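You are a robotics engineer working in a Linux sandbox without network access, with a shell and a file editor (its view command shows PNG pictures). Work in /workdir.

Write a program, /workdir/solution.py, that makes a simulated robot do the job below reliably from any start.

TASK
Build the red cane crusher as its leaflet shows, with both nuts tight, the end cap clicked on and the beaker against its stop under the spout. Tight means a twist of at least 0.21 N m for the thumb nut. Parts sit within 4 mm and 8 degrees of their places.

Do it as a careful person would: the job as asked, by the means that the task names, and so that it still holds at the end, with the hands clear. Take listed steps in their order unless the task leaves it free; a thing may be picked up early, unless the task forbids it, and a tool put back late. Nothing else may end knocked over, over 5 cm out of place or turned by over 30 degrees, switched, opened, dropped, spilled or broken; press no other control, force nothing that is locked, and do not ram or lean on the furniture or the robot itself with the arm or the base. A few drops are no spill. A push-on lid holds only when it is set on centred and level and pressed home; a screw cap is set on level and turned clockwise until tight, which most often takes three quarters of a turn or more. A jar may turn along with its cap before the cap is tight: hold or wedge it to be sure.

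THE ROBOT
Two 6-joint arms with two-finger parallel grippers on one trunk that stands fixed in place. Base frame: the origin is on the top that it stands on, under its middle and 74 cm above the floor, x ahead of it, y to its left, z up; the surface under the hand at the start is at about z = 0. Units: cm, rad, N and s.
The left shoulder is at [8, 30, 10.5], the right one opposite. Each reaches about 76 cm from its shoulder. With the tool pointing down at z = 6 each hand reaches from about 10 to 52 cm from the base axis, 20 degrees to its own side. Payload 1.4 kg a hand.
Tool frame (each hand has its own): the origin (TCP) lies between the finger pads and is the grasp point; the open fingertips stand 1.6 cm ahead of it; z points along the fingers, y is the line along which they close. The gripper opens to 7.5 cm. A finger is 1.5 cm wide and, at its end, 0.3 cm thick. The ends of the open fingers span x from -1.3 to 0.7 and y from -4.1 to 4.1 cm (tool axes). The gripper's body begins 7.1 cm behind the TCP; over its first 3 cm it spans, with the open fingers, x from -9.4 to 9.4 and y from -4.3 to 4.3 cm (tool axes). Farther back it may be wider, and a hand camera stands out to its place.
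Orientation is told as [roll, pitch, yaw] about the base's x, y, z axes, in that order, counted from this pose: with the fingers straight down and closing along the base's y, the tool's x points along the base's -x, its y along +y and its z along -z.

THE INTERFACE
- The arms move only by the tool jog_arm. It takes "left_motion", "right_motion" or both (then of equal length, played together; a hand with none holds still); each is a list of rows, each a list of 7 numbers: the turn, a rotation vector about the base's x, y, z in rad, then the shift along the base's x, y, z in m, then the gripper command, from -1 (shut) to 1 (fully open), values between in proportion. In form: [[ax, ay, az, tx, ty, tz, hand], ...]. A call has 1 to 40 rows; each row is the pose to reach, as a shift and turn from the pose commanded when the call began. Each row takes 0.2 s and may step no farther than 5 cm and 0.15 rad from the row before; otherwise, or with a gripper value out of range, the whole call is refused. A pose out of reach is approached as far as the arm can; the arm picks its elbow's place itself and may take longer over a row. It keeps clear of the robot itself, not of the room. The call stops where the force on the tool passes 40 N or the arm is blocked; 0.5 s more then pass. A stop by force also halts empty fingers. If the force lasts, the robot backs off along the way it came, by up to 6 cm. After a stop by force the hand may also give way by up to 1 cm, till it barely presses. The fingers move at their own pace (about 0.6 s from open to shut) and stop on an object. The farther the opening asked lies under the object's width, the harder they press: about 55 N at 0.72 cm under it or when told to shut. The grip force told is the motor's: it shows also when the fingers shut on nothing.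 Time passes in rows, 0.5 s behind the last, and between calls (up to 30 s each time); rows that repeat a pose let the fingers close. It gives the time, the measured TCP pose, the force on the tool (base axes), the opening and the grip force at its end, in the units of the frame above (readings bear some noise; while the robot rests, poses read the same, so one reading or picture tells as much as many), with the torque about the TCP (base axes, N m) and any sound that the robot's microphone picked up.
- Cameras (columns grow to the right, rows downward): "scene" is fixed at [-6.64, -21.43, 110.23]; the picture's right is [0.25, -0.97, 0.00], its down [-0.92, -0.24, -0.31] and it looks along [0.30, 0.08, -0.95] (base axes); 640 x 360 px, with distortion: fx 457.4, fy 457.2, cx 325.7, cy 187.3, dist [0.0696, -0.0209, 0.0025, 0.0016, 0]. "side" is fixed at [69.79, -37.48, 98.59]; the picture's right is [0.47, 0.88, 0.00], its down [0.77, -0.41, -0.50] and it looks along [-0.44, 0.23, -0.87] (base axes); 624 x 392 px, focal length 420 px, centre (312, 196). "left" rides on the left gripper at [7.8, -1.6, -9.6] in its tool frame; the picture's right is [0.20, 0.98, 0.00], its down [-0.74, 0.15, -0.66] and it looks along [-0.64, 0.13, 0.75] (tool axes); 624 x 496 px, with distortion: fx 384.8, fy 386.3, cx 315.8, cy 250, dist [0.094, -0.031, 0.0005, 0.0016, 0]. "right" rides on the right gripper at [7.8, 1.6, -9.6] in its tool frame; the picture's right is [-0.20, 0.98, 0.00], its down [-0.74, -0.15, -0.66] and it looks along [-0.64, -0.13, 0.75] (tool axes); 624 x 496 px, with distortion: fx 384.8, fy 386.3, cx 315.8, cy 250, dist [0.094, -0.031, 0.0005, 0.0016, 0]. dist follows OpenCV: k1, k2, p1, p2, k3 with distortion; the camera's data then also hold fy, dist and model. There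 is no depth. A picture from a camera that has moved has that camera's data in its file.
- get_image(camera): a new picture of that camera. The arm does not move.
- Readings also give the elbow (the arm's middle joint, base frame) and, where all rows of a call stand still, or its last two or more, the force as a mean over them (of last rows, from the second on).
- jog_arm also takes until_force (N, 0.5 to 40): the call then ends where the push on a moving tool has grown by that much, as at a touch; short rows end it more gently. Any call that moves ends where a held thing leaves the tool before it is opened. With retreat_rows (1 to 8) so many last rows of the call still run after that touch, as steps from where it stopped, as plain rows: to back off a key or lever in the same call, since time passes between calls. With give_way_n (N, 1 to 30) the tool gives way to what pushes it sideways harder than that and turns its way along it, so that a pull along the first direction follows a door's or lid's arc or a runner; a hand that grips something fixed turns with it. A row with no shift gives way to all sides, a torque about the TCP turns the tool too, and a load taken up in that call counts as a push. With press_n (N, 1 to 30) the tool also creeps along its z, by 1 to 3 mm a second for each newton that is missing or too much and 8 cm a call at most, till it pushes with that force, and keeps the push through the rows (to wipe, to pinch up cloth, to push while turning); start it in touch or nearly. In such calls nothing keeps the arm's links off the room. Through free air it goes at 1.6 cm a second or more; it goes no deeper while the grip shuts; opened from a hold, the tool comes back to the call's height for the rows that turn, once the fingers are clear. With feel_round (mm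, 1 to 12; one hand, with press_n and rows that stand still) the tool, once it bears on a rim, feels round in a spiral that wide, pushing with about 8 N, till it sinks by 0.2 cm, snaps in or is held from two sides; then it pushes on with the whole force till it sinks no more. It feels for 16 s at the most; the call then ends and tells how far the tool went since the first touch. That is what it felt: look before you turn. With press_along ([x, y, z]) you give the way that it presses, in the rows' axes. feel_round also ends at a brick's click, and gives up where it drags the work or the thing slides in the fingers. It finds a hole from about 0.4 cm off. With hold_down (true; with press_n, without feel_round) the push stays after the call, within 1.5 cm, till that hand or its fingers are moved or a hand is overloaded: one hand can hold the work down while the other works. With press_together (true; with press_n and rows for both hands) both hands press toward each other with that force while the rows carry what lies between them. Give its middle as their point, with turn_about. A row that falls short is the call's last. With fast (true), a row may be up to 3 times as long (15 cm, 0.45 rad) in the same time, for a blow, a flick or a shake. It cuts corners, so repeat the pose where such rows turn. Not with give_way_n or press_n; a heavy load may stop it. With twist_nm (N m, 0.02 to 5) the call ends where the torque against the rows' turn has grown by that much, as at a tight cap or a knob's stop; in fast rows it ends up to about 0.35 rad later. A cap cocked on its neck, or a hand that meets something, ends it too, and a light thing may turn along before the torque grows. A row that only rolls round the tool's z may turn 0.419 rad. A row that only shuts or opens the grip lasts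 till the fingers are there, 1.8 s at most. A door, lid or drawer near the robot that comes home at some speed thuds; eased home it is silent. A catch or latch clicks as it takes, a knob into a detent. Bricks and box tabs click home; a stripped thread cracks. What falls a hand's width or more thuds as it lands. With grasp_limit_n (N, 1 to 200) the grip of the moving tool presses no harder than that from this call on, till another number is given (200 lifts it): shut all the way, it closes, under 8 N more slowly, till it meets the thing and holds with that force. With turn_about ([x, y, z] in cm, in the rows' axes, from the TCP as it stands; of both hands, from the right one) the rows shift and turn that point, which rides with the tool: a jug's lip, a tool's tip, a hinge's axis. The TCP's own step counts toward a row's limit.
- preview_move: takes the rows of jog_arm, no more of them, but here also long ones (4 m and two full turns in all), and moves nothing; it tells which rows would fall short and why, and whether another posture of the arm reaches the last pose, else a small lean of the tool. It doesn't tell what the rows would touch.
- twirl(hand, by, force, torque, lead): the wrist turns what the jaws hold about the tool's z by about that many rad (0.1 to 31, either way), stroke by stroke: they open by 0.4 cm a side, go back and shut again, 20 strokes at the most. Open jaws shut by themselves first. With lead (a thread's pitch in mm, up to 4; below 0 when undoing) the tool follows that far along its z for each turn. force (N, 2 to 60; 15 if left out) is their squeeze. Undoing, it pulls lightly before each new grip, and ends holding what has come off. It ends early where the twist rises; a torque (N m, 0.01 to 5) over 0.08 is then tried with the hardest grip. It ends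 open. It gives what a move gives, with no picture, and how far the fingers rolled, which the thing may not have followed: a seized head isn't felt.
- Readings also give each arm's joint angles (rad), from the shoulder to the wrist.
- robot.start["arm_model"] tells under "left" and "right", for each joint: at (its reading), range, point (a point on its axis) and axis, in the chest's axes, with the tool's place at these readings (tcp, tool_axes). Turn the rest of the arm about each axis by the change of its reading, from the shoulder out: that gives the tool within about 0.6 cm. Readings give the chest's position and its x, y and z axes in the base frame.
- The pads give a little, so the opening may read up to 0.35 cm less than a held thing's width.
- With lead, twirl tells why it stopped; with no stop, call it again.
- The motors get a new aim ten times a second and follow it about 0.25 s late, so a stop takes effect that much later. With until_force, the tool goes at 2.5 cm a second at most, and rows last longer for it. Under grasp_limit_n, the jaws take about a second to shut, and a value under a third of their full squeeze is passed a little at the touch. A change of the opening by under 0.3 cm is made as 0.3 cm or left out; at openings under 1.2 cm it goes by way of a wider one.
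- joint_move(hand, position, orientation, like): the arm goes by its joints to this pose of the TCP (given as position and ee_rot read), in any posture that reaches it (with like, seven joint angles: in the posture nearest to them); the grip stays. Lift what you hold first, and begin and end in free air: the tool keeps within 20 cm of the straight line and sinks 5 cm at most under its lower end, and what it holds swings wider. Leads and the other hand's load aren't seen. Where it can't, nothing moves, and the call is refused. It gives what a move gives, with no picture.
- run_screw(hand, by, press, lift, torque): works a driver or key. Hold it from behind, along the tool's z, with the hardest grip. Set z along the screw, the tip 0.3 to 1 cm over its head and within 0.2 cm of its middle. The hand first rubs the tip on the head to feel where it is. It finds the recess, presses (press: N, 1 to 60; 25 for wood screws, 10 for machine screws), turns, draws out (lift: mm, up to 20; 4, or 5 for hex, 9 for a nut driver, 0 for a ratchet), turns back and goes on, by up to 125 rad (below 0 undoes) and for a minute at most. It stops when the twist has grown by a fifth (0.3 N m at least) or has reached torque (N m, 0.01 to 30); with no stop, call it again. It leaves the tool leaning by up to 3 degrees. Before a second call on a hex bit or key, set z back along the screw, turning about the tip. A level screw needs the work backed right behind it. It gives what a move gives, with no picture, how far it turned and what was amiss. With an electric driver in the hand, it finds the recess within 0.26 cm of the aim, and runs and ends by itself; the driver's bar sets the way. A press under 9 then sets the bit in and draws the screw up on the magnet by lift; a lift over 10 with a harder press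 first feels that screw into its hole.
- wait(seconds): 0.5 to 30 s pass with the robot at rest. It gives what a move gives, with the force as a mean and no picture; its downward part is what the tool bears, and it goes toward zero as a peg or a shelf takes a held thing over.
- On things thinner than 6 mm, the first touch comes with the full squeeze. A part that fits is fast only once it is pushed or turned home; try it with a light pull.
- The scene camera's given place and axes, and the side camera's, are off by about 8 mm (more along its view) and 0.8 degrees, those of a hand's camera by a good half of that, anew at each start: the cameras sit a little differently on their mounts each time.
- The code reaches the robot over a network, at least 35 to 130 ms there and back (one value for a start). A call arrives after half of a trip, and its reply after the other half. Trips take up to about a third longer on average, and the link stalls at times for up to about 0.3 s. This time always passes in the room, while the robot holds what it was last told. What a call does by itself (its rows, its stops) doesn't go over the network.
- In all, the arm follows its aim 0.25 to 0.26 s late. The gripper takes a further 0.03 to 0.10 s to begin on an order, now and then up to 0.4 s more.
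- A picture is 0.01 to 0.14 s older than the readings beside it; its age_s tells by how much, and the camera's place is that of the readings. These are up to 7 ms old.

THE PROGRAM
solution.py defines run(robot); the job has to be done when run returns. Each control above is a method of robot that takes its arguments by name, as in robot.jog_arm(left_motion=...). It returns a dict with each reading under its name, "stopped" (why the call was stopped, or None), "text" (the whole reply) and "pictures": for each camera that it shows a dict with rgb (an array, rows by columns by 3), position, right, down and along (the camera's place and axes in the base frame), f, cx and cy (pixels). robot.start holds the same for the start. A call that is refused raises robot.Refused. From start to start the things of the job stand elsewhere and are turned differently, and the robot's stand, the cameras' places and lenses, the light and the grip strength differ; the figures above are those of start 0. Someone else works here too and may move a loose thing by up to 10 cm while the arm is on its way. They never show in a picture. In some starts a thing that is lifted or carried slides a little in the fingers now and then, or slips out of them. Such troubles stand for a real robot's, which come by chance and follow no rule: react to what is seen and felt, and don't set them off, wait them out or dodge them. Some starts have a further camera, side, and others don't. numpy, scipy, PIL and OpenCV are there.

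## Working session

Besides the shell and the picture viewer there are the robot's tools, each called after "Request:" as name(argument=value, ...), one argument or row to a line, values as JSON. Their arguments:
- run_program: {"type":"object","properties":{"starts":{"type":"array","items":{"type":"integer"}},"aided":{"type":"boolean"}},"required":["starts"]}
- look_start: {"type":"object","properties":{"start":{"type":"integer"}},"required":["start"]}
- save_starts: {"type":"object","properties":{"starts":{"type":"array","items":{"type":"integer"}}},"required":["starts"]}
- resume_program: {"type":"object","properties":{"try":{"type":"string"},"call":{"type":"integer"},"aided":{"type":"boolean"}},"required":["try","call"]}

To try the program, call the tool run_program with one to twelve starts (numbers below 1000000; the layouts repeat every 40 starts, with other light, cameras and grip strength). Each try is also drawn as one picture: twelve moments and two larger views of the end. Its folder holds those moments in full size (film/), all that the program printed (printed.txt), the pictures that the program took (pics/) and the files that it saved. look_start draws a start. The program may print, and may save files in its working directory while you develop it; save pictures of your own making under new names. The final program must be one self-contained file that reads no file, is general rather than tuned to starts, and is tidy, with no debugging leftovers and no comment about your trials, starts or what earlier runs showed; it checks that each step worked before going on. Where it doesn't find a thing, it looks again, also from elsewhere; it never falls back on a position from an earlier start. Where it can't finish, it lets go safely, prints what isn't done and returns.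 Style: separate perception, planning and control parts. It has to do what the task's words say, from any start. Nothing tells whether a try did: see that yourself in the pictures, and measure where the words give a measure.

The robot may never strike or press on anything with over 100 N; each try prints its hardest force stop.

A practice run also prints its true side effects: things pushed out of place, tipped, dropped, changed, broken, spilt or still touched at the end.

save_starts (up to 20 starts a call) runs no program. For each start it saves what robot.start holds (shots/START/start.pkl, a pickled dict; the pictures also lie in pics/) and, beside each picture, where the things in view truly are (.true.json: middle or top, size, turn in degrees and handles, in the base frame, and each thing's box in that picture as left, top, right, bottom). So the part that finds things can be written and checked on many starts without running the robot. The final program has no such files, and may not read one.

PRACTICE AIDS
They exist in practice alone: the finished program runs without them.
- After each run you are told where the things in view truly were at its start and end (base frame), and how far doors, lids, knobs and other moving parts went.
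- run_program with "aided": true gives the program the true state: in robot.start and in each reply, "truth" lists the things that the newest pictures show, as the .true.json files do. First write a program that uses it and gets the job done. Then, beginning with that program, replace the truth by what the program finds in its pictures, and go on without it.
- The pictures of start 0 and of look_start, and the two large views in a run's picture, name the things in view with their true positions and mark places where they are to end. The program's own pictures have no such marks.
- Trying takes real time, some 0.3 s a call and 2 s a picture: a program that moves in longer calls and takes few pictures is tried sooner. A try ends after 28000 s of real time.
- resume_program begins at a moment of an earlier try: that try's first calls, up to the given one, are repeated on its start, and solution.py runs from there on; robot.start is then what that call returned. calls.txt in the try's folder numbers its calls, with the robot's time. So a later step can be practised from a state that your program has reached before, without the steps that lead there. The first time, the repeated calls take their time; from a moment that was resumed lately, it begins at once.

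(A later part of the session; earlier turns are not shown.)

```bash
cd /workdir; cat > tmp/t3.py <<'E'
exec(open('/workdir/dev/lib.py').read())
from scipy.optimize import least_squares
def cam(h,q,v,m):
    tq=q+v[:6]+v[6:12]*weight_torques(h,q)+v[36:42]*(q-[0,.3,1.3,1,1.57,0])
    turns=rot((tq-[0,0,0,0,np.pi/2,0])[...,None]*joint_axes(h));axes=rot(v[18:21]);o=shoulder(h)+v[21:24]
    L=LINK_STEPS.copy();L[0,0]+=v[24];L[1,2]+=v[25];L[2,2]+=v[26];L[3,2]+=v[27];L[2,1]+=v[28];L[3,0]+=v[29]
    for j in range(6):
        axes=axes@turns[:,j]
        if j<3: axes=axes@rot(np.array([v[30+j],0,v[33+j]]))
        o=o+axes@L[j]
    return pose(o,axes)@nudged(m,v[12:18])
for s in(7,22,0):
  D=old(f'005_start{s}')+(old(f'008_start{s}') if s!=22 else [])
  a,b,cams,sup,pts,at=pickle.load(open(f'tmp/K{s}.pkl','rb'))
  b=[t for t in truth(s) if t['name']=='crusher base'][0];T=pose(b['centre'][:2]+[0],rot_about(Z,b['yaw']*DEG));cams=T@inverse(at)@cams
  for h in HANDS:
    I=[i for i,d in enumerate(D) if d['cam']==h and sup[i]>80];Q=np.array([D[i]['q'][h] for i in I]);m=ArmModel(h).built
    for name,ex in(('none',[]),('foot',[(18,21,2*DEG),(21,24,2)]),('foot+len',[(18,21,2*DEG),(21,24,2),(24,30,.3)]),('foot+gain',[(18,21,2*DEG),(21,24,2),(36,42,.02)]),('all',[(18,21,2*DEG),(21,24,2),(24,30,.3),(30,36,.5*DEG),(36,42,.02)])):
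        sp=np.r_[ArmModel.SPREAD,np.zeros(24)];e0=np.r_[ArmModel.EXPECTED,np.zeros(24)]
        for i,j,x in ex: sp[i:j]=x
        res=lambda x:step_between(cam(h,Q,e0+sp*x,m),cams[I])/Calibration.STRAY
        r=least_squares(lambda x:np.r_[res(x).ravel(),x],np.zeros(42),loss='soft_l1');v=e0+sp*r.x
        print(s,h,name,'cost %.0f'%r.cost,len(I),'off',v[:6]/DEG,*(['foot',v[18:21]/DEG,v[21:24]] if ex else []),*(['len',v[24:30],'tw',v[30:36]/DEG,'gain%',v[36:]*100] if name=='all' else []))
E
python3 tmp/t3.py | sed 's/  */ /g'
```

```text
7 left none cost 178 41 off [ 0.18 0.86 -2.12 0.85 1.76 -0.54]
7 left foot cost 79 41 off [ 0.24 0.73 -0.15 0.6 1.37 -0.23] foot [-0.18 -0.82 -0.15] [0.42 0.05 0.15]
7 left foot+len cost 77 41 off [ 0.25 0.92 -0.27 0.63 1.38 -0.2 ] foot [-0.18 -0.83 -0.16] [0.46 0.08 0.13]
7 left foot+gain cost 75 41 off [ 0.25 0.78 -0.2 0.48 1.36 -0.2 ] foot [-0.18 -0.86 -0.16] [0.42 0.07 0.17]
7 left all cost 71 41 off [ 0.3 0.5 -0.29 0.65 1.38 -0.28] foot [-0.16 -0.76 -0.19] [0.44 0.08 0.02] len [-0.03 0.2 0.09 0.03 -0.08 0.09] tw [ 0.08 -0.08 -0.09 -0.01 0.13 0.03] gain% [ 0.05 -0.82 -0.52 -0.21 0.26 -0.08]
7 right none cost 262 29 off [ 2.18 -0.19 -0.1 -0.32 3.29 0.15]
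7 right foot cost 74 29 off [ 0.31 0.73 -1.6 0.81 2.43 -1.2 ] foot [ 0.12 -0.66 0.2 ] [-0.1 0.42 -0.41]
7 right foot+len cost 65 29 off [ 0.32 -0.15 -0.44 0.49 2.44 -1.2 ] foot [ 0.13 -0.66 0.2 ] [-0.1 0.41 -0.53]
7 right foot+gain cost 73 29 off [ 0.32 1.21 -1.7 0.64 2.45 -1.19] foot [ 0.13 -0.66 0.2 ] [-0.09 0.43 -0.41]
7 right all cost 62 29 off [ 0.25 0.19 -0.12 0.19 2.14 -1.08] foot [ 0.14 -0.65 0.16] [-0.08 0.41 -0.61] len [ 0.11 0.11 -0.32 -0.41 -0.05 -0.73] tw [-0.03 -0.02 0.1 0.01 0.27 -0.19] gain% [ 0.1 0.84 -0.18 0.64 0.44 -0.03]
22 left none cost 198 34 off [-1.19 -0.89 1.43 -0.92 -1.03 1.47]
22 left foot cost 60 34 off [-0.05 0.56 -0.91 0.36 0.19 2.09] foot [-0.31 -1.37 0.03] [ 0.11 -0.02 -0.24]
22 left foot+len cost 53 34 off [-0.22 0.53 -0.54 -0.06 0.17 1.8 ] foot [-0.42 -1.38 0.14] [ 0.15 0.04 -0.02]
22 left foot+gain cost 51 34 off [-0.02 1.31 -0.91 0.43 0.22 2.16] foot [-0.37 -1.36 0.01] [ 0.16 -0.04 -0.22]
22 left all cost 46 34 off [-0.15 1.17 -0.36 0.09 0.27 1.94] foot [-0.43 -1.39 0.09] [ 0.18 0.02 -0.07] len [-0.12 0.13 0.03 0.15 -0.13 0.05] tw [ 0. 0.02 0.03 0.01 0.03 -0.09] gain% [ 0.22 1.23 -0.22 -0.4 -0.22 -0.14]
22 right none cost 401 30 off [ 2.36 -2.73 1.61 -4.19 1.49 0.59]
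22 right foot cost 44 30 off [ 0.04 0.27 0. -3.99 -0.15 -1. ] foot [ 0.27 -0.95 0.03] [-1.35 0. 0.24]
22 right foot+len cost 40 30 off [ 0.01 0.15 -0.13 -3.64 -0.25 -1. ] foot [ 0.19 -0.99 0.01] [-1.44 -0.01 -0.1 ]
22 right foot+gain cost 41 30 off [ 0.1 0.49 -0.17 -4.11 -0.2 -0.99] foot [ 0.28 -1.01 0.07] [-1.33 -0.02 0.26]
22 right all cost 34 30 off [ 0.13 0.29 -0.34 -3.53 -0.27 -1.01] foot [-0.05 -0.93 0.08] [-1.43 -0.06 -0.16] len [-0.14 -0.02 0.17 -0.15 0.07 -0.28] tw [ 0.26 0.13 -0.06 0.01 -0.22 -0.29] gain% [ 0.05 0.72 0.13 0.13 0. -0.07]
0 left none cost 118 40 off [ 0.49 -0.16 0. -0. 0.79 -0.69]
0 left foot cost 57 40 off [ 0.18 0. -0.11 -0.02 0.4 -0.74] foot [ 0.15 -0.57 -0.11] [0.19 0. 0.03]
0 left foot+len cost 57 40 off [ 0.19 0.1 -0.08 -0.09 0.4 -0.72] foot [ 0.15 -0.58 -0.12] [0.2 0. 0.03]
0 left foot+gain cost 56 40 off [ 0.16 0.26 -0.32 -0.21 0.41 -0.74] foot [ 0.13 -0.57 -0.1 ] [ 0.2 -0.01 0.06]
0 left all cost 54 40 off [ 0.11 0.26 -0.16 -0.22 0.44 -0.68] foot [ 0.1 -0.61 -0.07] [ 0.21 -0.02 0.02] len [-0.07 0.06 0.06 -0.01 0.06 0.03] tw [ 0.06 -0.02 0.05 -0. -0.09 -0.07] gain% [ 0.1 0.34 -0.26 0.03 0.1 -0.06]
0 right none cost 771 24 off [ 3.42 -4.99 1.83 -6.18 1.51 4.97]
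0 right foot cost 162 24 off [ 0.04 -1.02 -0.21 -5.76 -0.37 2.14] foot [-0.08 0.17 0.03] [-2.4 -0.19 0.09]
0 right foot+len cost 161 24 off [ 0.05 -1.13 -0.19 -5.58 -0.37 2.16] foot [-0.1 0.19 0.03] [-2.4 -0.19 0.21]
0 right foot+gain cost 159 24 off [ 0.09 -0.93 -0.16 -6.07 -0.36 2.2 ] foot [-0.08 0.24 0.06] [-2.43 -0.2 0.15]
0 right all cost 153 24 off [ 0.26 -0.78 -0.42 -5.56 -0.34 1.96] foot [-0.14 0.25 0.17] [-2.42 -0.23 0.3 ] len [ 0.14 -0.07 0.05 0.15 -0. 0.2 ] tw [ 0.21 -0.53 0.04 0.01 -0.27 0.32] gain% [-0.25 0.91 0.41 0.42 0.09 -0.06]
```

```bash
cd /workdir
python3 - <<'E'
s=open('/workdir/src/b_arm.py').read()
a=s.index('def shoulder');b=s.index('def joint_room')
s=s[:a]+'''class Arm:
    """An arm's kinematics. Its values tell how it differs from its drawing: the offsets of its joints' readings, the
    joints' sag per N m, and the steps of the camera's mount and of the arm's foot."""
    EXPECTED = np.r_[np.zeros(6), np.array([0, 0.08, 0.1, 0.3, 1.0, 0.5]) * DEG, np.zeros(12)]
    SPREAD = np.r_[np.array([0.3, 1.2, 1.2, 3, 2, 2, 0.01, 0.06, 0.06, 0.2, 0.4, 0.3, 0.6, 0.6, 0.6]) * DEG,
                   [0.4] * 3, np.array([0.4, 1.0, 0.3]) * DEG, 1.5, 0.5, 0.5]

    def __init__(self, hand):
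        self.hand, self.side, self.values = hand, SIDE[hand], self.EXPECTED.copy()
        self.axes = np.array([-self.side * Z, Y, Y, Y, -self.side * X, -self.side * Z])

    def foot(self):
        return nudged(pose((6.0, 30.0 * self.side, 10.5)), self.values[18:])

    def mount(self):
        """The camera's pose in the tool frame."""
        along = unit([-0.643, 0.1332 * self.side, 0.7543])
        right = unit(np.cross(along, Z))
        return nudged(pose((7.83, -1.62 * self.side, -9.65), np.c_[right, np.cross(along, right), along]),
                      self.values[12:18])

    def frames(self, q):
        """The frames of the six links, each at its joint, and of the tool: shape (..., 7, 4, 4)."""
        turns = rot((np.asarray(q) - [0, 0, 0, 0, np.pi / 2, 0])[..., None] * self.axes)
        foot = self.foot()
        frames, axes, origin = [], foot[:3, :3], foot[:3, 3]
        for j in range(6):
            axes = axes @ turns[..., j, :, :]
            frames.append(pose(origin, axes))
            origin = origin + axes @ LINK_STEPS[j]
        return np.stack(frames + [pose(origin, axes)], -3)

    def tool(self, q):
        return self.frames(q)[..., 6, :, :]

    def jacobian(self, q, point):
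        """Turn (rows 0 to 2) and shift (rows 3 to 5) of a point that rides on the tool, for each joint."""
        frames = self.frames(q)[..., :6, :, :]
        axes = (frames[..., :3, :3] @ self.axes[..., None])[..., 0]
        return np.swapaxes(np.concatenate([axes, np.cross(axes, point[..., None, :] - frames[..., :3, 3])], -1), -1, -2)

    def torques(self, q, load=0.0):
        """The torque (N m) about each joint of the arm's weight and of a load (kg) in its fingers."""
        frames = self.frames(q)
        axes = (frames[..., :6, :3, :3] @ self.axes[..., None])[..., 0]
        torques = np.zeros(np.shape(q))
        for link, middle, mass in LINK_MASSES + ((6, (0, 0, 0), load),):
            arms = carry(frames[..., link, :, :], middle)[..., None, :] - frames[..., :6, :3, 3]
            torques += dot(np.cross(arms, -0.0981 * mass * Z), axes) * (np.arange(6) <= link)
        return torques

    def joints_for(self, t):
        """The joints that give tool poses, elbow up; NaN where out of reach."""
        t = inverse(self.foot()) @ t
        x, z = t[..., :3, 0], t[..., :3, 2]
        wrist = t[..., :3, 3] - LINK_STEPS[5, 0] * x - LINK_STEPS[5, 2] * z
        azimuth = np.arctan2(wrist[..., 1], wrist[..., 0])
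        out, across = heading(azimuth), heading(azimuth + np.pi / 2)
        link = unit(z - dot(z, across)[..., None] * across)
        fourth = wrist - LINK_STEPS[3, 2] * link
        radius, height = dot(fourth, out) - LINK_STEPS[0, 0], fourth[..., 2]
        upper, fore = norm(LINK_STEPS[1:3])
        cosine = (radius ** 2 + height ** 2 - upper ** 2 - fore ** 2) / (2 * upper * fore)
        bend = np.arccos(np.where(np.abs(cosine) < 1, cosine, np.nan))
        q2 = np.arctan2(radius, height) - np.arctan2(fore * np.sin(bend), upper + fore * np.cos(bend))
        q3 = bend + np.arctan2(-LINK_STEPS[2, 0], LINK_STEPS[2, 2])
        q4 = wrap(np.arctan2(dot(link, out), link[..., 2]) - q2 - q3)
        q5 = np.arccos(np.clip(-self.side * dot(z, across), -1, 1))
        unrolled = np.cross(across, link)
        q6 = -self.side * np.arctan2(dot(np.cross(unrolled, x), z), dot(unrolled, x))
        return np.stack([-self.side * azimuth, q2, q3, q4, q5, q6], -1)

    def true_joints(self, read, load=0.0):
        return read + self.values[:6] + self.values[6:12] * self.torques(read, load)

    def read_joints(self, true, load=0.0):
        guess = true - self.values[:6]
        return guess + true - self.true_joints(guess, load)

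    def room(self, q):
        """How far true postures are from the joints' ends and from the stretched elbow and wrist."""
        read = q - self.values[:6]
        return np.nan_to_num(np.minimum(read - JOINT_LOW, JOINT_HIGH - read).min(-1), nan=-1.0)

    def camera(self, read):
        """The camera's pose for read joints, and its step for a change of each of the values."""
        true, foot = self.true_joints(read), self.foot()
        tool = self.tool(true)
        camera = tool @ self.mount()
        rates, by_foot = self.jacobian(true, camera[:3, 3]), np.eye(6)
        by_foot[3:, :3] = -skew(camera[:3, 3] - foot[:3, 3])
        return camera, np.c_[rates, rates * self.torques(read), np.kron(np.eye(2), tool[:3, :3]), by_foot]

    def balls(self, q, riding):
        """Middles and radii of balls that fill the arm, with the balls that ride on the tool first."""
        frames = self.frames(q)
        groups = [(6, riding)] + [(link, LINK_BALLS[link]) for link in (3, 2, 1)]
        return (np.concatenate([carry(frames[..., link, :, :], balls[:, :3]) for link, balls in groups], -2),
                np.concatenate([balls[:, 3] for _, balls in groups]))


'''+s[s.index('def _finger_balls'):s.index('def arm_balls')]
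s=s.replace('''JOINT_LOW = np.array([-2.583, -1.536, 0.035, -1.536, 0.035, -2.059])
JOINT_HIGH = np.array([3.019, 2.059, 3.054, 1.536, 3.107, 2.059])''','''JOINT_LOW = np.array([-2.2, -1.3, 0.5, -1.52, 0.3, -2.04])
JOINT_HIGH = np.array([2.0, 2.0, 3.0, 1.52, 2.84, 2.04])''')
open('/workdir/src/b_arm.py','w').write(s)
s=open('/workdir/src/e_calib.py').read()
s=s[:s.index('class ArmModel')]+s[s.index('def find_features'):]
s=s.replace('ArmModel','Arm').replace('self.models','self.arms').replace('models','arms').replace('for k, model in','for k, arm in').replace('model.values','arm.values').replace("arms' arms","arms' values")
open('/workdir/src/e_calib.py','w').write(s)
s=open('/workdir/dev/lib.py').read()
s=s.replace("joints_for(h,pose","NOM[h].joints_for(pose").replace("def rpy","NOM={h:Arm(h) for h in HANDS}\ndef rpy").replace("arm_balls(k,","M[k].balls(").replace('ArmModel','Arm').replace("v[15:])","v[15:18],'foot',v[18:21]/DEG,v[21:])")
open('/workdir/dev/lib.py','w').write(s)
E
python3 tmp/t.py 7 > tmp/o7 2>&1 & python3 tmp/t.py 0 >tmp/o0 2>&1; wait; python3 tmp/t.py 22 > tmp/o22; for s in 0 7 22; do tail -n +3 tmp/o$s | sed 's/  */ /g'; done
```

```text
 stray [0.07 0.07 0.12 0.3 0.37 0.21] [ 1.27 0.47 3.35 12.39 10.65 1.81]
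0.47649782368564514
free base [24.68 -6.16 -0.43] [24.2, -6.3, 9.3] [ 0.79 0.02 57.29] 106.29925279371608 106.0
anchored [24.76 -6.18 -0. ] 106.3660987033254 (np.float64(0.618612414728517), np.float64(13122.802901325802))
 left off [ 0.07 0.67 -0.49 -0.1 0.35 -0.62] sag [-0. 0.04 0.1 0.24 1.04 0.5 ] mount [-0.61 -0.01 0.28] [ 0.2 -0.49 0.2 ] foot [-0.1 -0.89 -0.07] [0.55 0.25 0.07]
 right off [ 0.12 -0.5 -0.64 -5.63 -0.22 2.03] sag [-0. 0.08 0.1 0.42 0.64 0.5 ] mount [-0.05 -0.02 0.01] [ 0.15 0.38 -0.76] foot [-0.03 0.09 0.12] [-1.88 -0.23 0.13]
 stray [0.07 0.07 0.12 0.32 0.35 0.33] [ 1.29 0.48 3.4 12.14 11.13 1.61]
 stray [0.06 0.05 0.16 0.36 0.32 0.26] [0.35 0.45 0.24 1.7 1.33 1.4 ]
0.44448568138627514
free base [ 27.37 -15.78 -0.66] [27.0, -15.6, 9.3] [ 1.62 0.09 57.27] 174.04997287576964 174.0
anchored [ 27.4 -15.77 0. ] 174.02833789750943 (np.float64(0.6373875426980038), np.float64(14356.172338272832))
 left off [ 0.17 0.27 0.47 0.42 1.4 -0.25] sag [0. 0.05 0.1 0.4 0.97 0.5 ] mount [-0.34 0.6 -0.16] [0.19 0.35 0.28] foot [-0. -1.12 -0.17] [ 0.88 -0.31 0.19]
 right off [ 0.18 0.37 -0.48 0.01 2.31 -1.26] sag [0. 0.07 0.1 0.15 0.79 0.5 ] mount [-0.2 0.01 0. ] [-0.26 -0.27 0.22] foot [ 0.2 -1.1 0.18] [ 0.38 0.31 -0.26]
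 stray [0.07 0.07 0.16 0.34 0.29 0.27] [0.36 0.43 0.23 1.89 1.43 1.14]
 stray [0.07 0.05 0.11 0.37 0.37 0.24] [0.53 0.41 0.24 1.35 0.67 0.71]
0.42856038205404096
free base [27.33 27.92 -0.04] [25.9, 28.5, 9.3] [ 0.52 0.57 57.29] 83.44367249526755 82.0
anchored [27.24 28.12 0. ] 83.29690995164125 (np.float64(0.44075643938093834), np.float64(14207.44106391798))
 left off [-0.02 0.31 -0.16 0.06 0.16 1.93] sag [0. 0.08 0.14 0.31 1.39 0.5 ] mount [-0.1 -0.89 -0.14] [-0. -0.07 0.42] foot [ 0.57 -0.62 0.02] [ 1.67 -0.15 -0.33]
 right off [-0.06 0.45 -0.23 -3.76 -0.35 -0.85] sag [-0. 0.04 0.09 0.3 1.09 0.5 ] mount [-0.15 0.58 -0.09] [ 0.22 0.05 -0.39] foot [ 0.86 -0.14 -0.06] [ 0.08 -0.01 -0.87]
 stray [0.08 0.05 0.11 0.36 0.34 0.27] [0.57 0.47 0.26 1.5 0.99 0.91]
```

```bash
cd /workdir; cat > tmp/d1.py <<'E'
exec(open('/workdir/dev/dims2.py').read())
P,M=loadK(7);at=pickle.load(open('tmp/K7.pkl','rb'))[-1];G=at@inverse(pose((27,-15.6,0),rot_about(Z,174*DEG)))
def pics(k): return P[72+4*k:72+4*k+4]
ims=[]
def go(name,build,p,fixed,inst,yaws=(0,),span=0.8,**k):
    I=[]
    for kk,x in inst:
        f=Frame(G@(pose(x) if len(x)==3 else x),doubt([0.2*DEG,0.2*DEG,0.1],[.5,.5,.02]));ps=sum([pics(a) for a in np.atleast_1d(kk)],[])
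        for q in ps: q.frame.cov=doubt(.15*DEG,.07)
        print(name,'%.2f'%place(build(p),f,ps,yaws,span),end=' ');I.append((f,ps,()))
    p,O=fitdims(build,p,fixed,I,**k)
    for o in O[:4]: ims.append(draw(o,230))
go('nut',lambda p:Shape([tube(p['rc'],0,p['hc'],bore=p['b']),tube(p['r'],p['hc'],p['h'],bore=p['b'])]),dict(rc=.85,hc=.45,r=1.47,h=1.4,b=.42),[],[(0,(28,-40,1.2)),(1,(22,-38,1.2))],r0=6)
go('cap',lambda p:Shape([tube(p['r'],0,p['h'])]),dict(r=1.17,h=1.35),[],[(2,(18.5,-42,1.2))],r0=6)
go('bush',lambda p:Shape([tube(p['rc'],0,p['hc'],bore=p['b']),tube(p['r'],p['hc'],p['h'],bore=p['b'])],rings=[(p['cs'],p['h'])]),dict(rc=.85,hc=1.1,r=1.25,h=1.7,b=.6,cs=.75),[],[(9,(29.9,24.7,1.2))],r0=6)
go('sleeve',lambda p:Shape([tube(p['r'],0,p['h'],bore=p['b'])]),dict(r=.95,h=8.3,b=.5),[],[(4,(34.4,-51,1.2)),(4,(34.2,-56.8,1.2))],span=.4)
roll=lambda p:Shape([tube(p['s'],0,p['z0']),tube(p['r'],p['z0'],p['z1']),tube(p['s'],p['z1'],p['h'])])
go('long',roll,dict(s=.59,z0=1.5,z1=7.5,r=2.14,h=14.4),[],[(6,(36.5,8.3,1.2))],span=.3,r0=6)
go('short',roll,dict(s=.59,z0=1.5,z1=7.5,r=2.14,h=11.3),[],[(7,(29.2,10.4,1.2))],span=.3,r0=6)
a=heading(85*DEG);go('lying',roll,dict(s=.57,z0=1.5,z1=7.5,r=2.14,h=11.3),[],[(11,pose(np.array([44.4,33.7,2.15])-5.65*a,rot_onto(Z,a)))],span=.5,r0=6)
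go('beaker',lambda p:Shape([tube(p['r'],0,p['f']),tube(p['r'],p['f'],p['h'],bore=p['r']-p['w'])]),dict(r=2.5,f=.15,h=4.8,w=.15),['f','w'],[(8,(34.4,.1,1.2))],span=.3)
go('plate',lambda p:Shape([block((-p['l'],p['l']),(-p['w'],p['w']),(0,p['t']),bores=[(-p['sx'],p['sy'],p['sr']),(p['sx'],p['sy'],p['sr']),(-p['fx'],p['fy'],p['r']),(p['fx'],p['fy'],p['r']),(0,p['ry'],p['r'])])],pitch=.25),dict(l=10,w=3,t=.8,sx=8.2,sy=0.01,sr=.48,fx=3.1,fy=-1.65,ry=1.65,r=.92),[],[((5,3),pose((42,-46.1,2.2),rot_about(Z,-92*DEG)))],span=.3,r0=4)
mont(ims,8)
E
python3 tmp/d1.py
```

```text
nut 0.28 nut 0.51 rc=0.876(41) hc=0.500(26) r=1.468(4) h=1.515(24) b=0.421(5) | med px 0.24 agree 0.93
   at [ 29.41 -40.22   1.2 ] yaw 0.1 z [-0.03 -0.03 57.3 ]
   at [ 23.18 -38.3    1.2 ] yaw 0.4 z [ 0.  -0.  57.3]
cap 0.65 r=1.201(5) h=1.301(11) | med px 0.13 agree 0.95
   at [ 19.23 -42.33   1.2 ] yaw 0.4 z [ 0.01 -0.02 57.3 ]
bush 0.53 rc=0.859(14) hc=0.972(26) r=1.244(6) h=1.568(22) b=0.632(6) cs=0.631(7) | med px 0.35 agree 0.83
   at [30.2  24.61  1.22] yaw -0.1 z [ 0.02 -0.02 57.3 ]
sleeve 0.56 sleeve 0.47 r=0.938(3) h=8.291(21) b=0.569(5) | med px 0.19 agree 0.85
   at [ 34.71 -51.18   1.19] yaw 0.8 z [ 0.09 -0.09 57.3 ]
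   at [ 34.53 -56.98   1.19] yaw 0.1 z [ 0.07 -0.01 57.3 ]
long 0.53 s=0.586(5) z0=1.759(79) z1=7.420(61) r=2.105(7) h=14.334(49) | med px 0.25 agree 0.73
   at [36.86  8.26  1.2 ] yaw 0.1 z [ 0.1   0.01 57.3 ]
short 0.44 s=0.590(5) z0=1.669(42) z1=7.408(36) r=2.143(6) h=11.189(37) | med px 0.26 agree 0.63
   at [29.49 10.31  1.2 ] yaw 0.1 z [ 0.08  0.02 57.3 ]
lying 0.44 s=0.588(6) z0=1.518(18) z1=7.348(25) r=2.124(7) h=11.111(35) | med px 0.32 agree 0.58
   at [44.16 28.12  2.15] yaw -5.2 z [ 5.22 57.06  0.18]
beaker 0.55 r=2.534(6) h=4.676(26) | med px 0.28 agree 0.64
   at [34.82  0.04  1.21] yaw 0.2 z [-0.11  0.03 57.3 ]
plate 0.64 l=9.971(16) w=2.984(6) t=0.776(6) sx=8.188(16) sy=0.001(10) sr=0.460(7) fx=3.097(7) fy=-1.638(6) ry=1.658(9) r=0.936(3) | med px 0.16 agree 0.93
   at [ 42.37 -46.22   2.2 ] yaw -91.8 z [ 0.02 -0.1  57.3 ]
```

View /workdir/tmp/a.png

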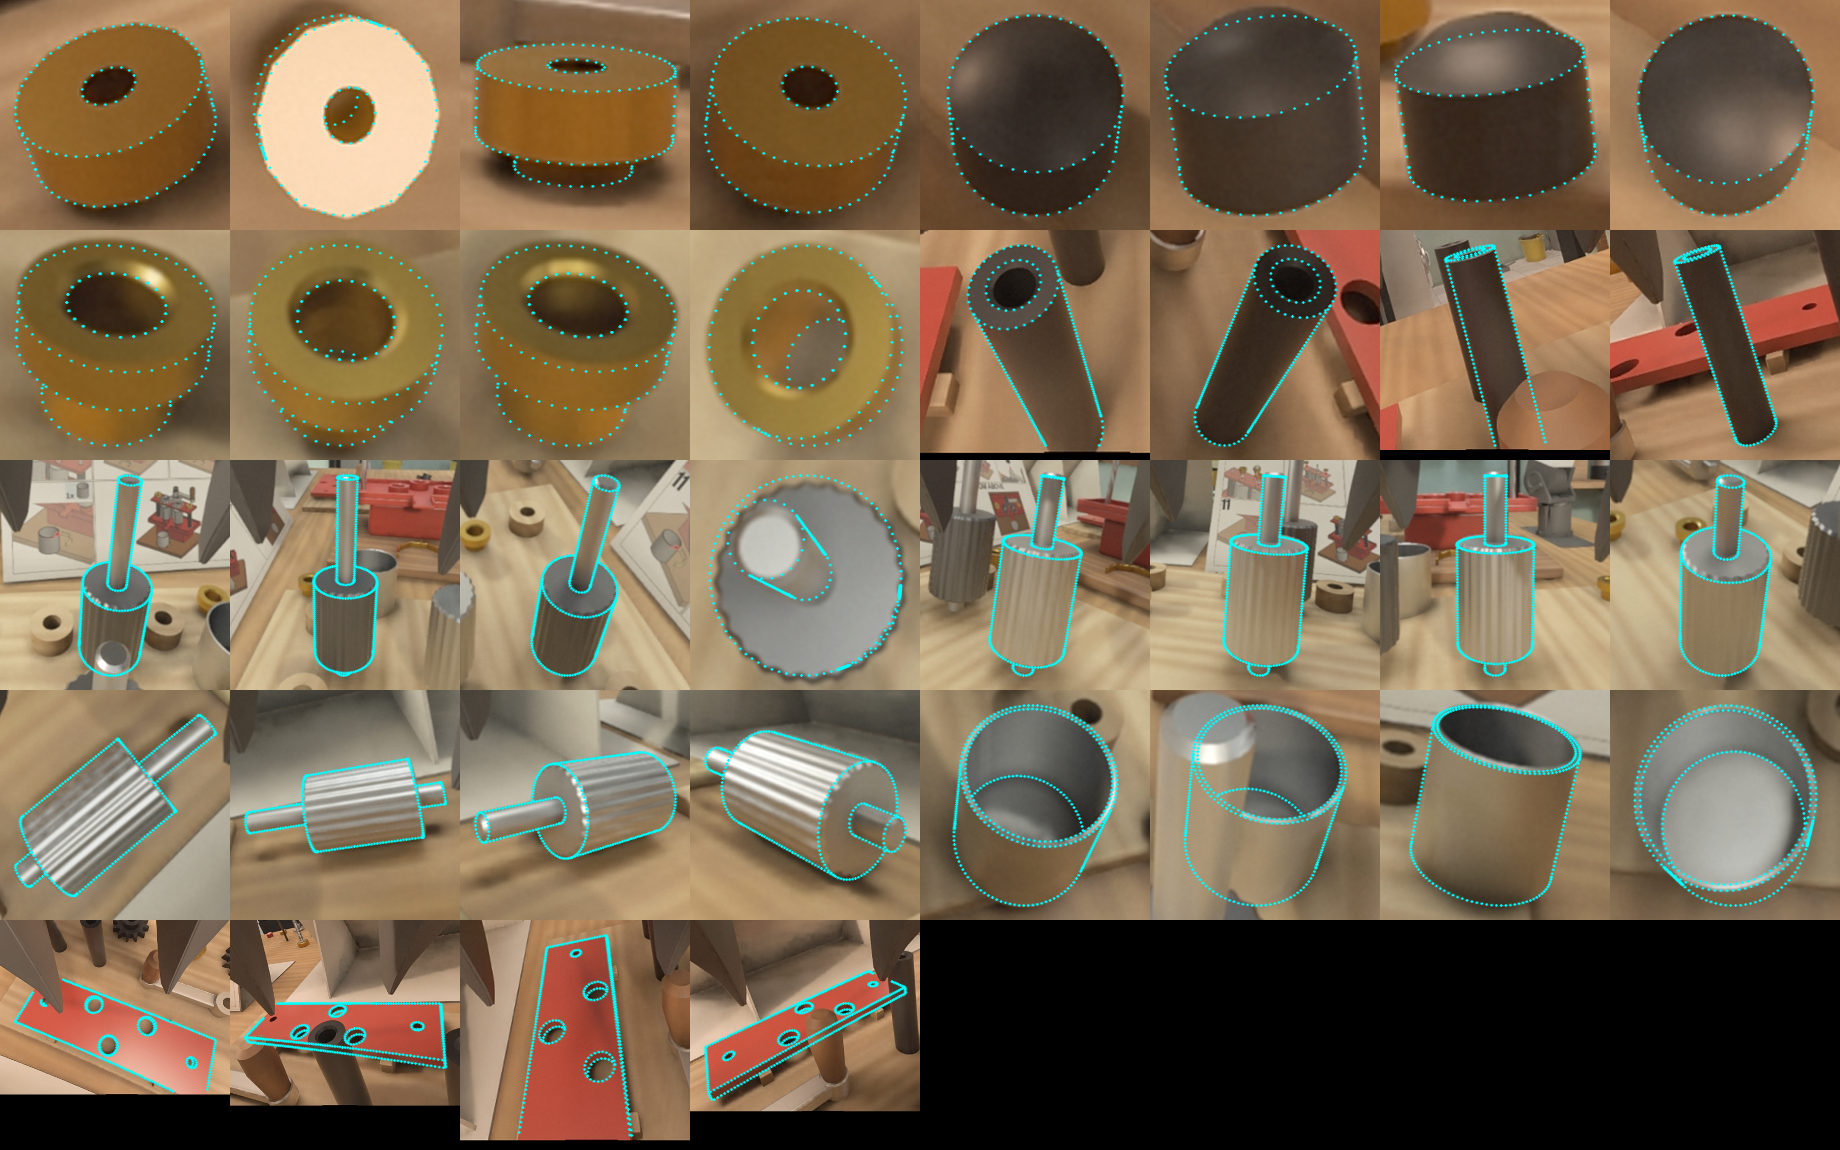

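```bash
cd /workdir
cat > tmp/t.py <<'E'
exec(open('/workdir/dev/lib.py').read())
def crop(p,x,half,n=370):
    c,z=p.project(np.array(x,float));h=half*385/z;k=n/2/h
    return cv2.warpAffine((255*(p.rgb[:,:,::-1]/255.)**0.7).astype(np.uint8),np.array([[-k,0,n/2+k*c[0]],[0,-k,n/2+k*c[1]]]),(n,n),flags=cv2.INTER_CUBIC)
P,M=loadK(0);P7,_=loadK(7)
ims=[crop(p,(27.3,-36.7,2.2),3.3) for p in P[72+12:72+16]]+[crop(P[72+3],(16,-37,2),3)]+[crop(p,(35.5,-32,3.5),6.5) for p in P[72+16:72+20]]+[crop(P[72+1],(16,-37,2),3)]+[crop(p,(35.5,-39,3.5),7) for p in P7[72+12:72+16]]+[crop(P7[72+21],(35.5,-39,3.5),7)]
mont(ims,5)
E
python3 tmp/t.py
```

```text
(no output)
```

View /workdir/tmp/a.png

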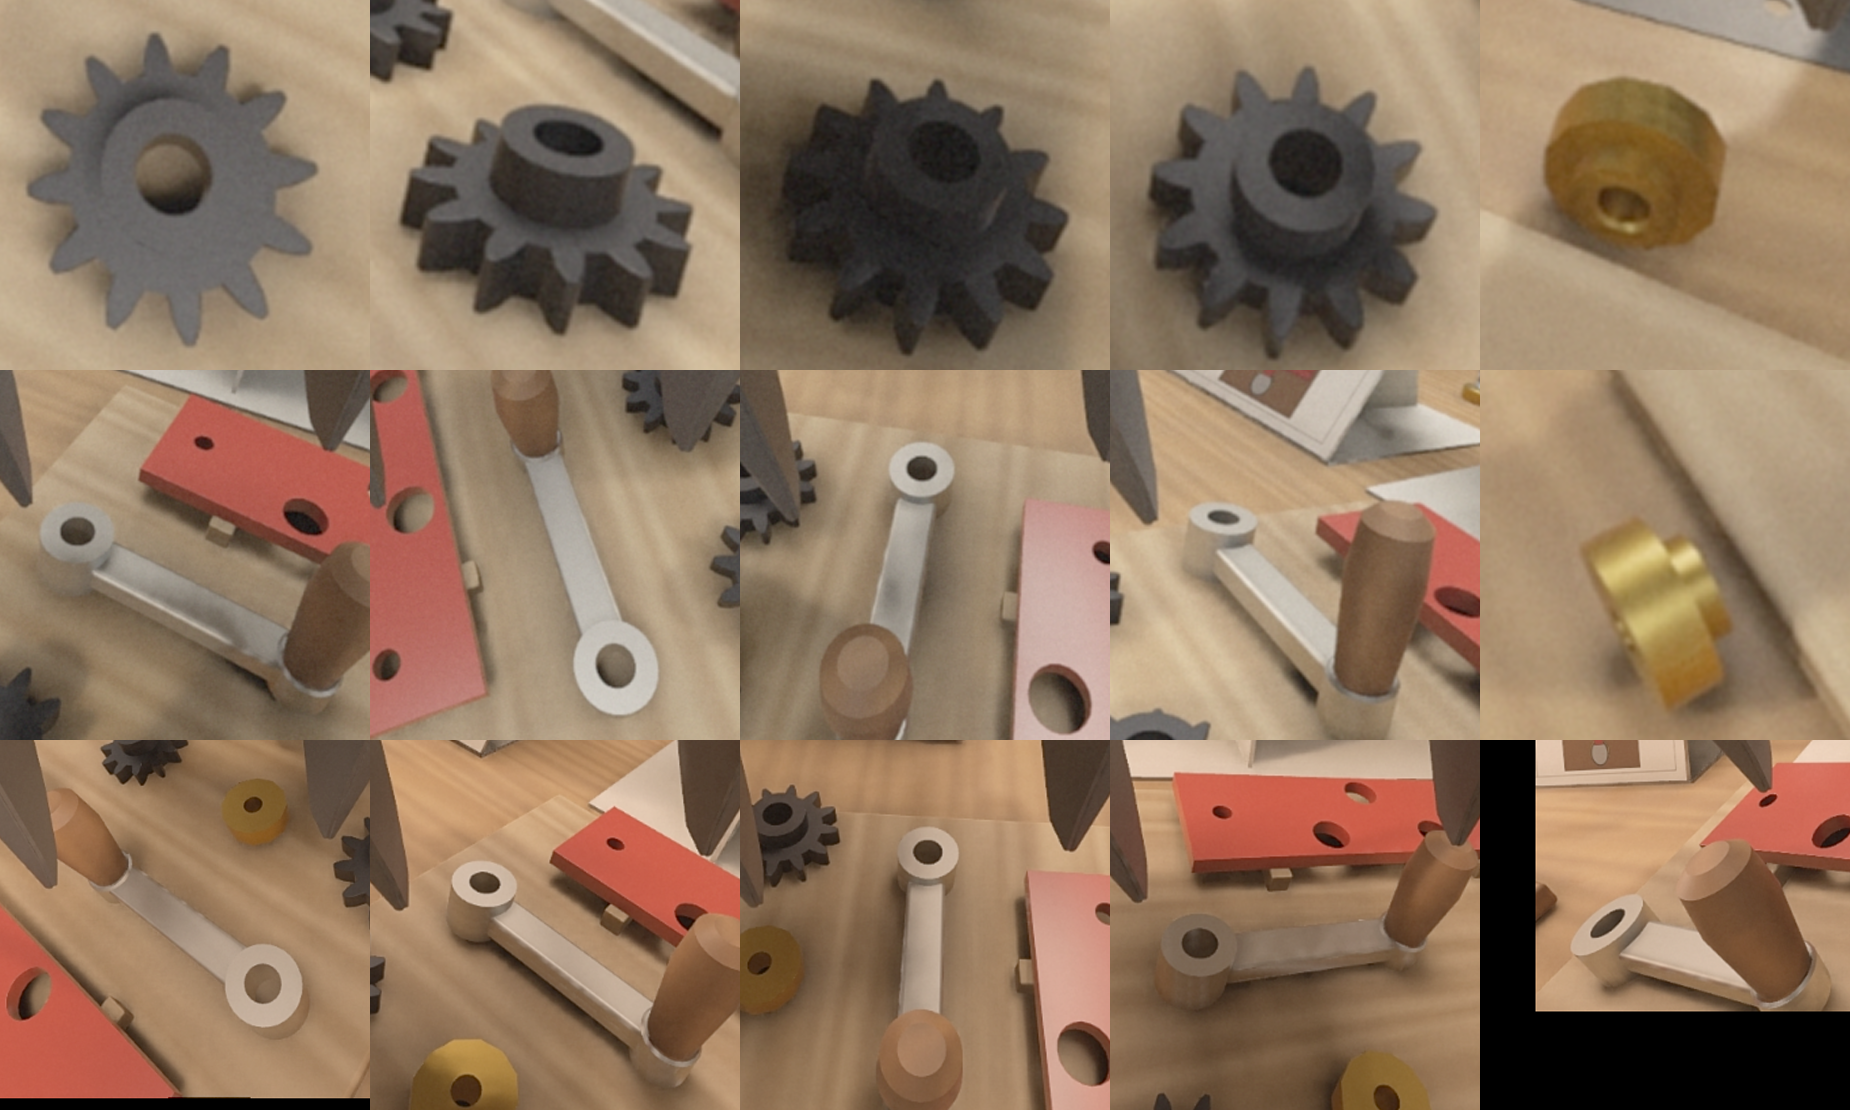

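```bash
cd /workdir; python3 - <<'E'
s=open('/workdir/src/a_geom.py').read()
s=s.replace('''    """A box, or a cylinder along its z, with round bores along z given as (x, y, radius)."""''','''    """A box, or a cylinder along its z, with round bores along z given as (x, y, radius). A smooth one has no
    creases that show."""''')
s=s.replace('''    stuff: str = ""
    bores: tuple = ()
''','''    bores: tuple = ()
    smooth: bool = False
''').replace("self.round, self.stuff, self.bores)","self.round, self.bores, self.smooth)")
a=s.index('def tube');s=s[:a]+'''def tube(radius, z0, z1, bore=0.0, at=(0, 0), smooth=False):
    return Solid(pose((*at, (z0 + z1) / 2)), np.array([radius, radius, (z1 - z0) / 2]), True,
                 ((0, 0, bore),) if bore else (), smooth)


def block(xs, ys, zs, bores=(), smooth=False):
    ends = np.array([xs, ys, zs], float)
    return Solid(pose(ends.mean(1)), np.abs(ends[:, 1] - ends[:, 0]) / 2, False, tuple(bores), smooth)


def rod(a, b, radius):
    a, b = np.array(a, float), np.array(b, float)
    return Solid(pose((a + b) / 2, rot_onto(Z, unit(b - a))), np.array([radius, radius, norm(b - a) / 2]), True)


def spin(angle):
    return pose(axes=rot_about(Z, angle))


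'''
open('/workdir/src/a_geom.py','w').write(s)
s=open('/workdir/src/c_shape.py').read()
a=s.index('    def __init__');b=s.index('    def _ring')
s=s[:a]+'''    def __init__(self, fine, rough=None, rings=(), lines=(), pitch=0.16):
        """Further edges may be given: `rings` as (x, y, z, radius, outward z), `lines` as (a, b, outward)."""
        self.fine, self.rough, self.pitch = fine, rough or fine, pitch
        rows = np.concatenate([edge for solid in fine if not solid.smooth for edge in self._edges_of(solid)])
        turn = np.linspace(0, 2 * np.pi, 8, endpoint=False)[:, None] + np.pi / 8
        around = np.cos(turn) * rows[:, None, 6:9] + np.sin(turn) * np.cross(rows[:, 3:6], rows[:, 6:9])[:, None]
        free = ~np.any([solid.holds(rows[:, None, :3] + 0.04 * around) for solid in fine], 0)
        rows[:, 6:9] = unit((around * free[..., None]).sum(1))
        rows = [rows[np.isin(free.sum(1), (1, 2, 3, 5, 6, 7))]]
        for x, y, z, radius, outward in rings:
            rows.append(self._ring((x, y), radius, z))
            rows[-1][:, 6:9] = outward * Z
        self.creases = np.concatenate(rows + [self._line(*np.array(line, float)) for line in lines])
        points = self.creases[:, :3]
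        self.middle = (points.min(0) + points.max(0)) / 2
        self.size = norm(points - self.middle).max()

'''+s[b:]
open('/workdir/src/c_shape.py','w').write(s)
E
cat > tmp/d2.py <<'E'
exec(open('/workdir/dev/dims2.py').read())
P7,_=loadK(7);P0,_=loadK(0)
G={7:pickle.load(open('tmp/K7.pkl','rb'))[-1]@inverse(pose((27,-15.6,0),rot_about(Z,174*DEG))),0:pickle.load(open('tmp/K0.pkl','rb'))[-1]@inverse(pose((24.2,-6.3,0),rot_about(Z,106*DEG)))}
ims=[]
def go(name,build,p,fixed,inst,yaws=(0,),span=0.8,n=4,**k):
    I=[]
    for s,kk,x in inst:
        f=Frame(G[s]@(pose(x) if len(x)==3 else x),doubt([0.2*DEG,0.2*DEG,0.1],[.5,.5,.02]));ps=sum([{0:P0,7:P7}[s][72+4*a:76+4*a] for a in np.atleast_1d(kk)],[])
        for q in ps: q.frame.cov=doubt(.15*DEG,.07)
        print(name,'%.2f'%place(build(p),f,ps,yaws,span),end=' ');I.append((f,ps,()))
    p,O=fitdims(build,p,fixed,I,**k)
    for o in O[:n]: ims.append(draw(o,370))
def gear(p):
    c=[(p['root'],-p['w0']),(p['mid'],-p['w1']),(p['tip'],-p['w2']),(p['tip'],p['w2']),(p['mid'],p['w1']),(p['root'],p['w0'])]
    c=np.concatenate([carry(spin(k*30*DEG),np.c_[c,[0]*6]) for k in range(12)]);L=[]
    for a,b in zip(c,np.roll(c,-1,0)):
        out=unit(np.cross(b-a,Z));L+=[(a,b,out),(a+p['t']*Z,b+p['t']*Z,Z)]
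    return Shape([tube(p['hub'],p['t'],p['h'],bore=p['b']),tube(p['root'],0,p['t'],bore=p['b'],smooth=True)]+[block((-2.45,-1.7),(-.15,.15),(0,p['t']),smooth=True).moved(spin(k*30*DEG)) for k in range(12)],lines=L,rings=[(0,0,0,p['b']-.03,-1)])
go('gear',gear,dict(root=1.78,mid=2.2,tip=2.55,w0=.28,w1=.2,w2=.06,t=1.,hub=1.15,h=2.,b=.64),['mid'],[(0,3,(26.7,-36.8,1.2))],yaws=np.arange(0,30,3)*DEG,r0=3)
def crank(p):
    L=(p['L'],0)
    return Shape([tube(p['r'],0,p['h'],bore=p['b']),block((1,p['L']),(-p['w'],p['w']),(p['z0'],p['z1'])),tube(p['br'],p['b0'],p['b1'],at=L),tube(p['h0'],p['b1'],p['b1']+1.2,at=L,smooth=True),tube(p['h1'],p['b1']+1.2,p['top']-1.2,at=L,smooth=True),tube(p['h2'],p['top']-1.2,p['top']-.35,at=L,smooth=True)],rings=[(*L,p['top'],p['tr'],1),(*L,p['top']-p['ch'],p['h2']-.05,1)])
go('crank',crank,dict(r=1.25,h=1.8,b=.64,L=9,w=.7,z0=.5,z1=1.4,br=1.,b0=.3,b1=1.6,h0=.85,h1=1.05,h2=1.,top=6.2,tr=.55,ch=.3),[],[(0,4,pose((35,-27,1.2),rot_about(Z,-97*DEG))),(7,3,pose((35,-35,1.2),rot_about(Z,-92*DEG)))],span=2,r0=6,its=14,n=8)
go('ring',lambda p:Shape([tube(p['r'],0,p['h'],bore=p['b'])]),dict(r=1.5,h=1.5,b=.65),[],[(7,(6,7),(39.2,12.5,1.2))],span=2,r0=4,n=3)
mont(ims,5)
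E
python3 tmp/d2.py
```

```text
gear 0.36 root=1.822(9) tip=2.554(10) w0=0.288(9) w1=0.235(7) w2=0.094(9) t=0.944(12) hub=1.205(6) h=1.972(14) b=0.630(7) | med px 0.25 agree 0.68
   at [ 27.29 -36.83   1.2 ] yaw 23.0 z [ 0.11  0.02 57.3 ]
crank 0.36 crank 0.44 r=1.305(4) h=1.977(21) b=0.613(5) L=8.799(16) w=0.733(4) z0=0.420(25) z1=1.243(24) br=0.893(14) b0=0.113(47) b1=1.617(297) h0=0.934(18) h1=1.145(8) h2=1.088(5) top=6.575(25) tr=0.602(6) ch=0.387(15) | med px 0.30 agree 0.81
   at [ 35.19 -28.16   1.19] yaw -97.1 z [ 0.47 -0.   57.29]
   at [ 35.56 -35.52   1.2 ] yaw -92.0 z [ 0.35  0.08 57.29]
ring 0.26 r=1.607(6) h=1.698(18) b=0.660(8) | med px 0.23 agree 0.54
   at [39.34 12.09  1.2 ] yaw -0.7 z [-0.01 -0.03 57.3 ]
```

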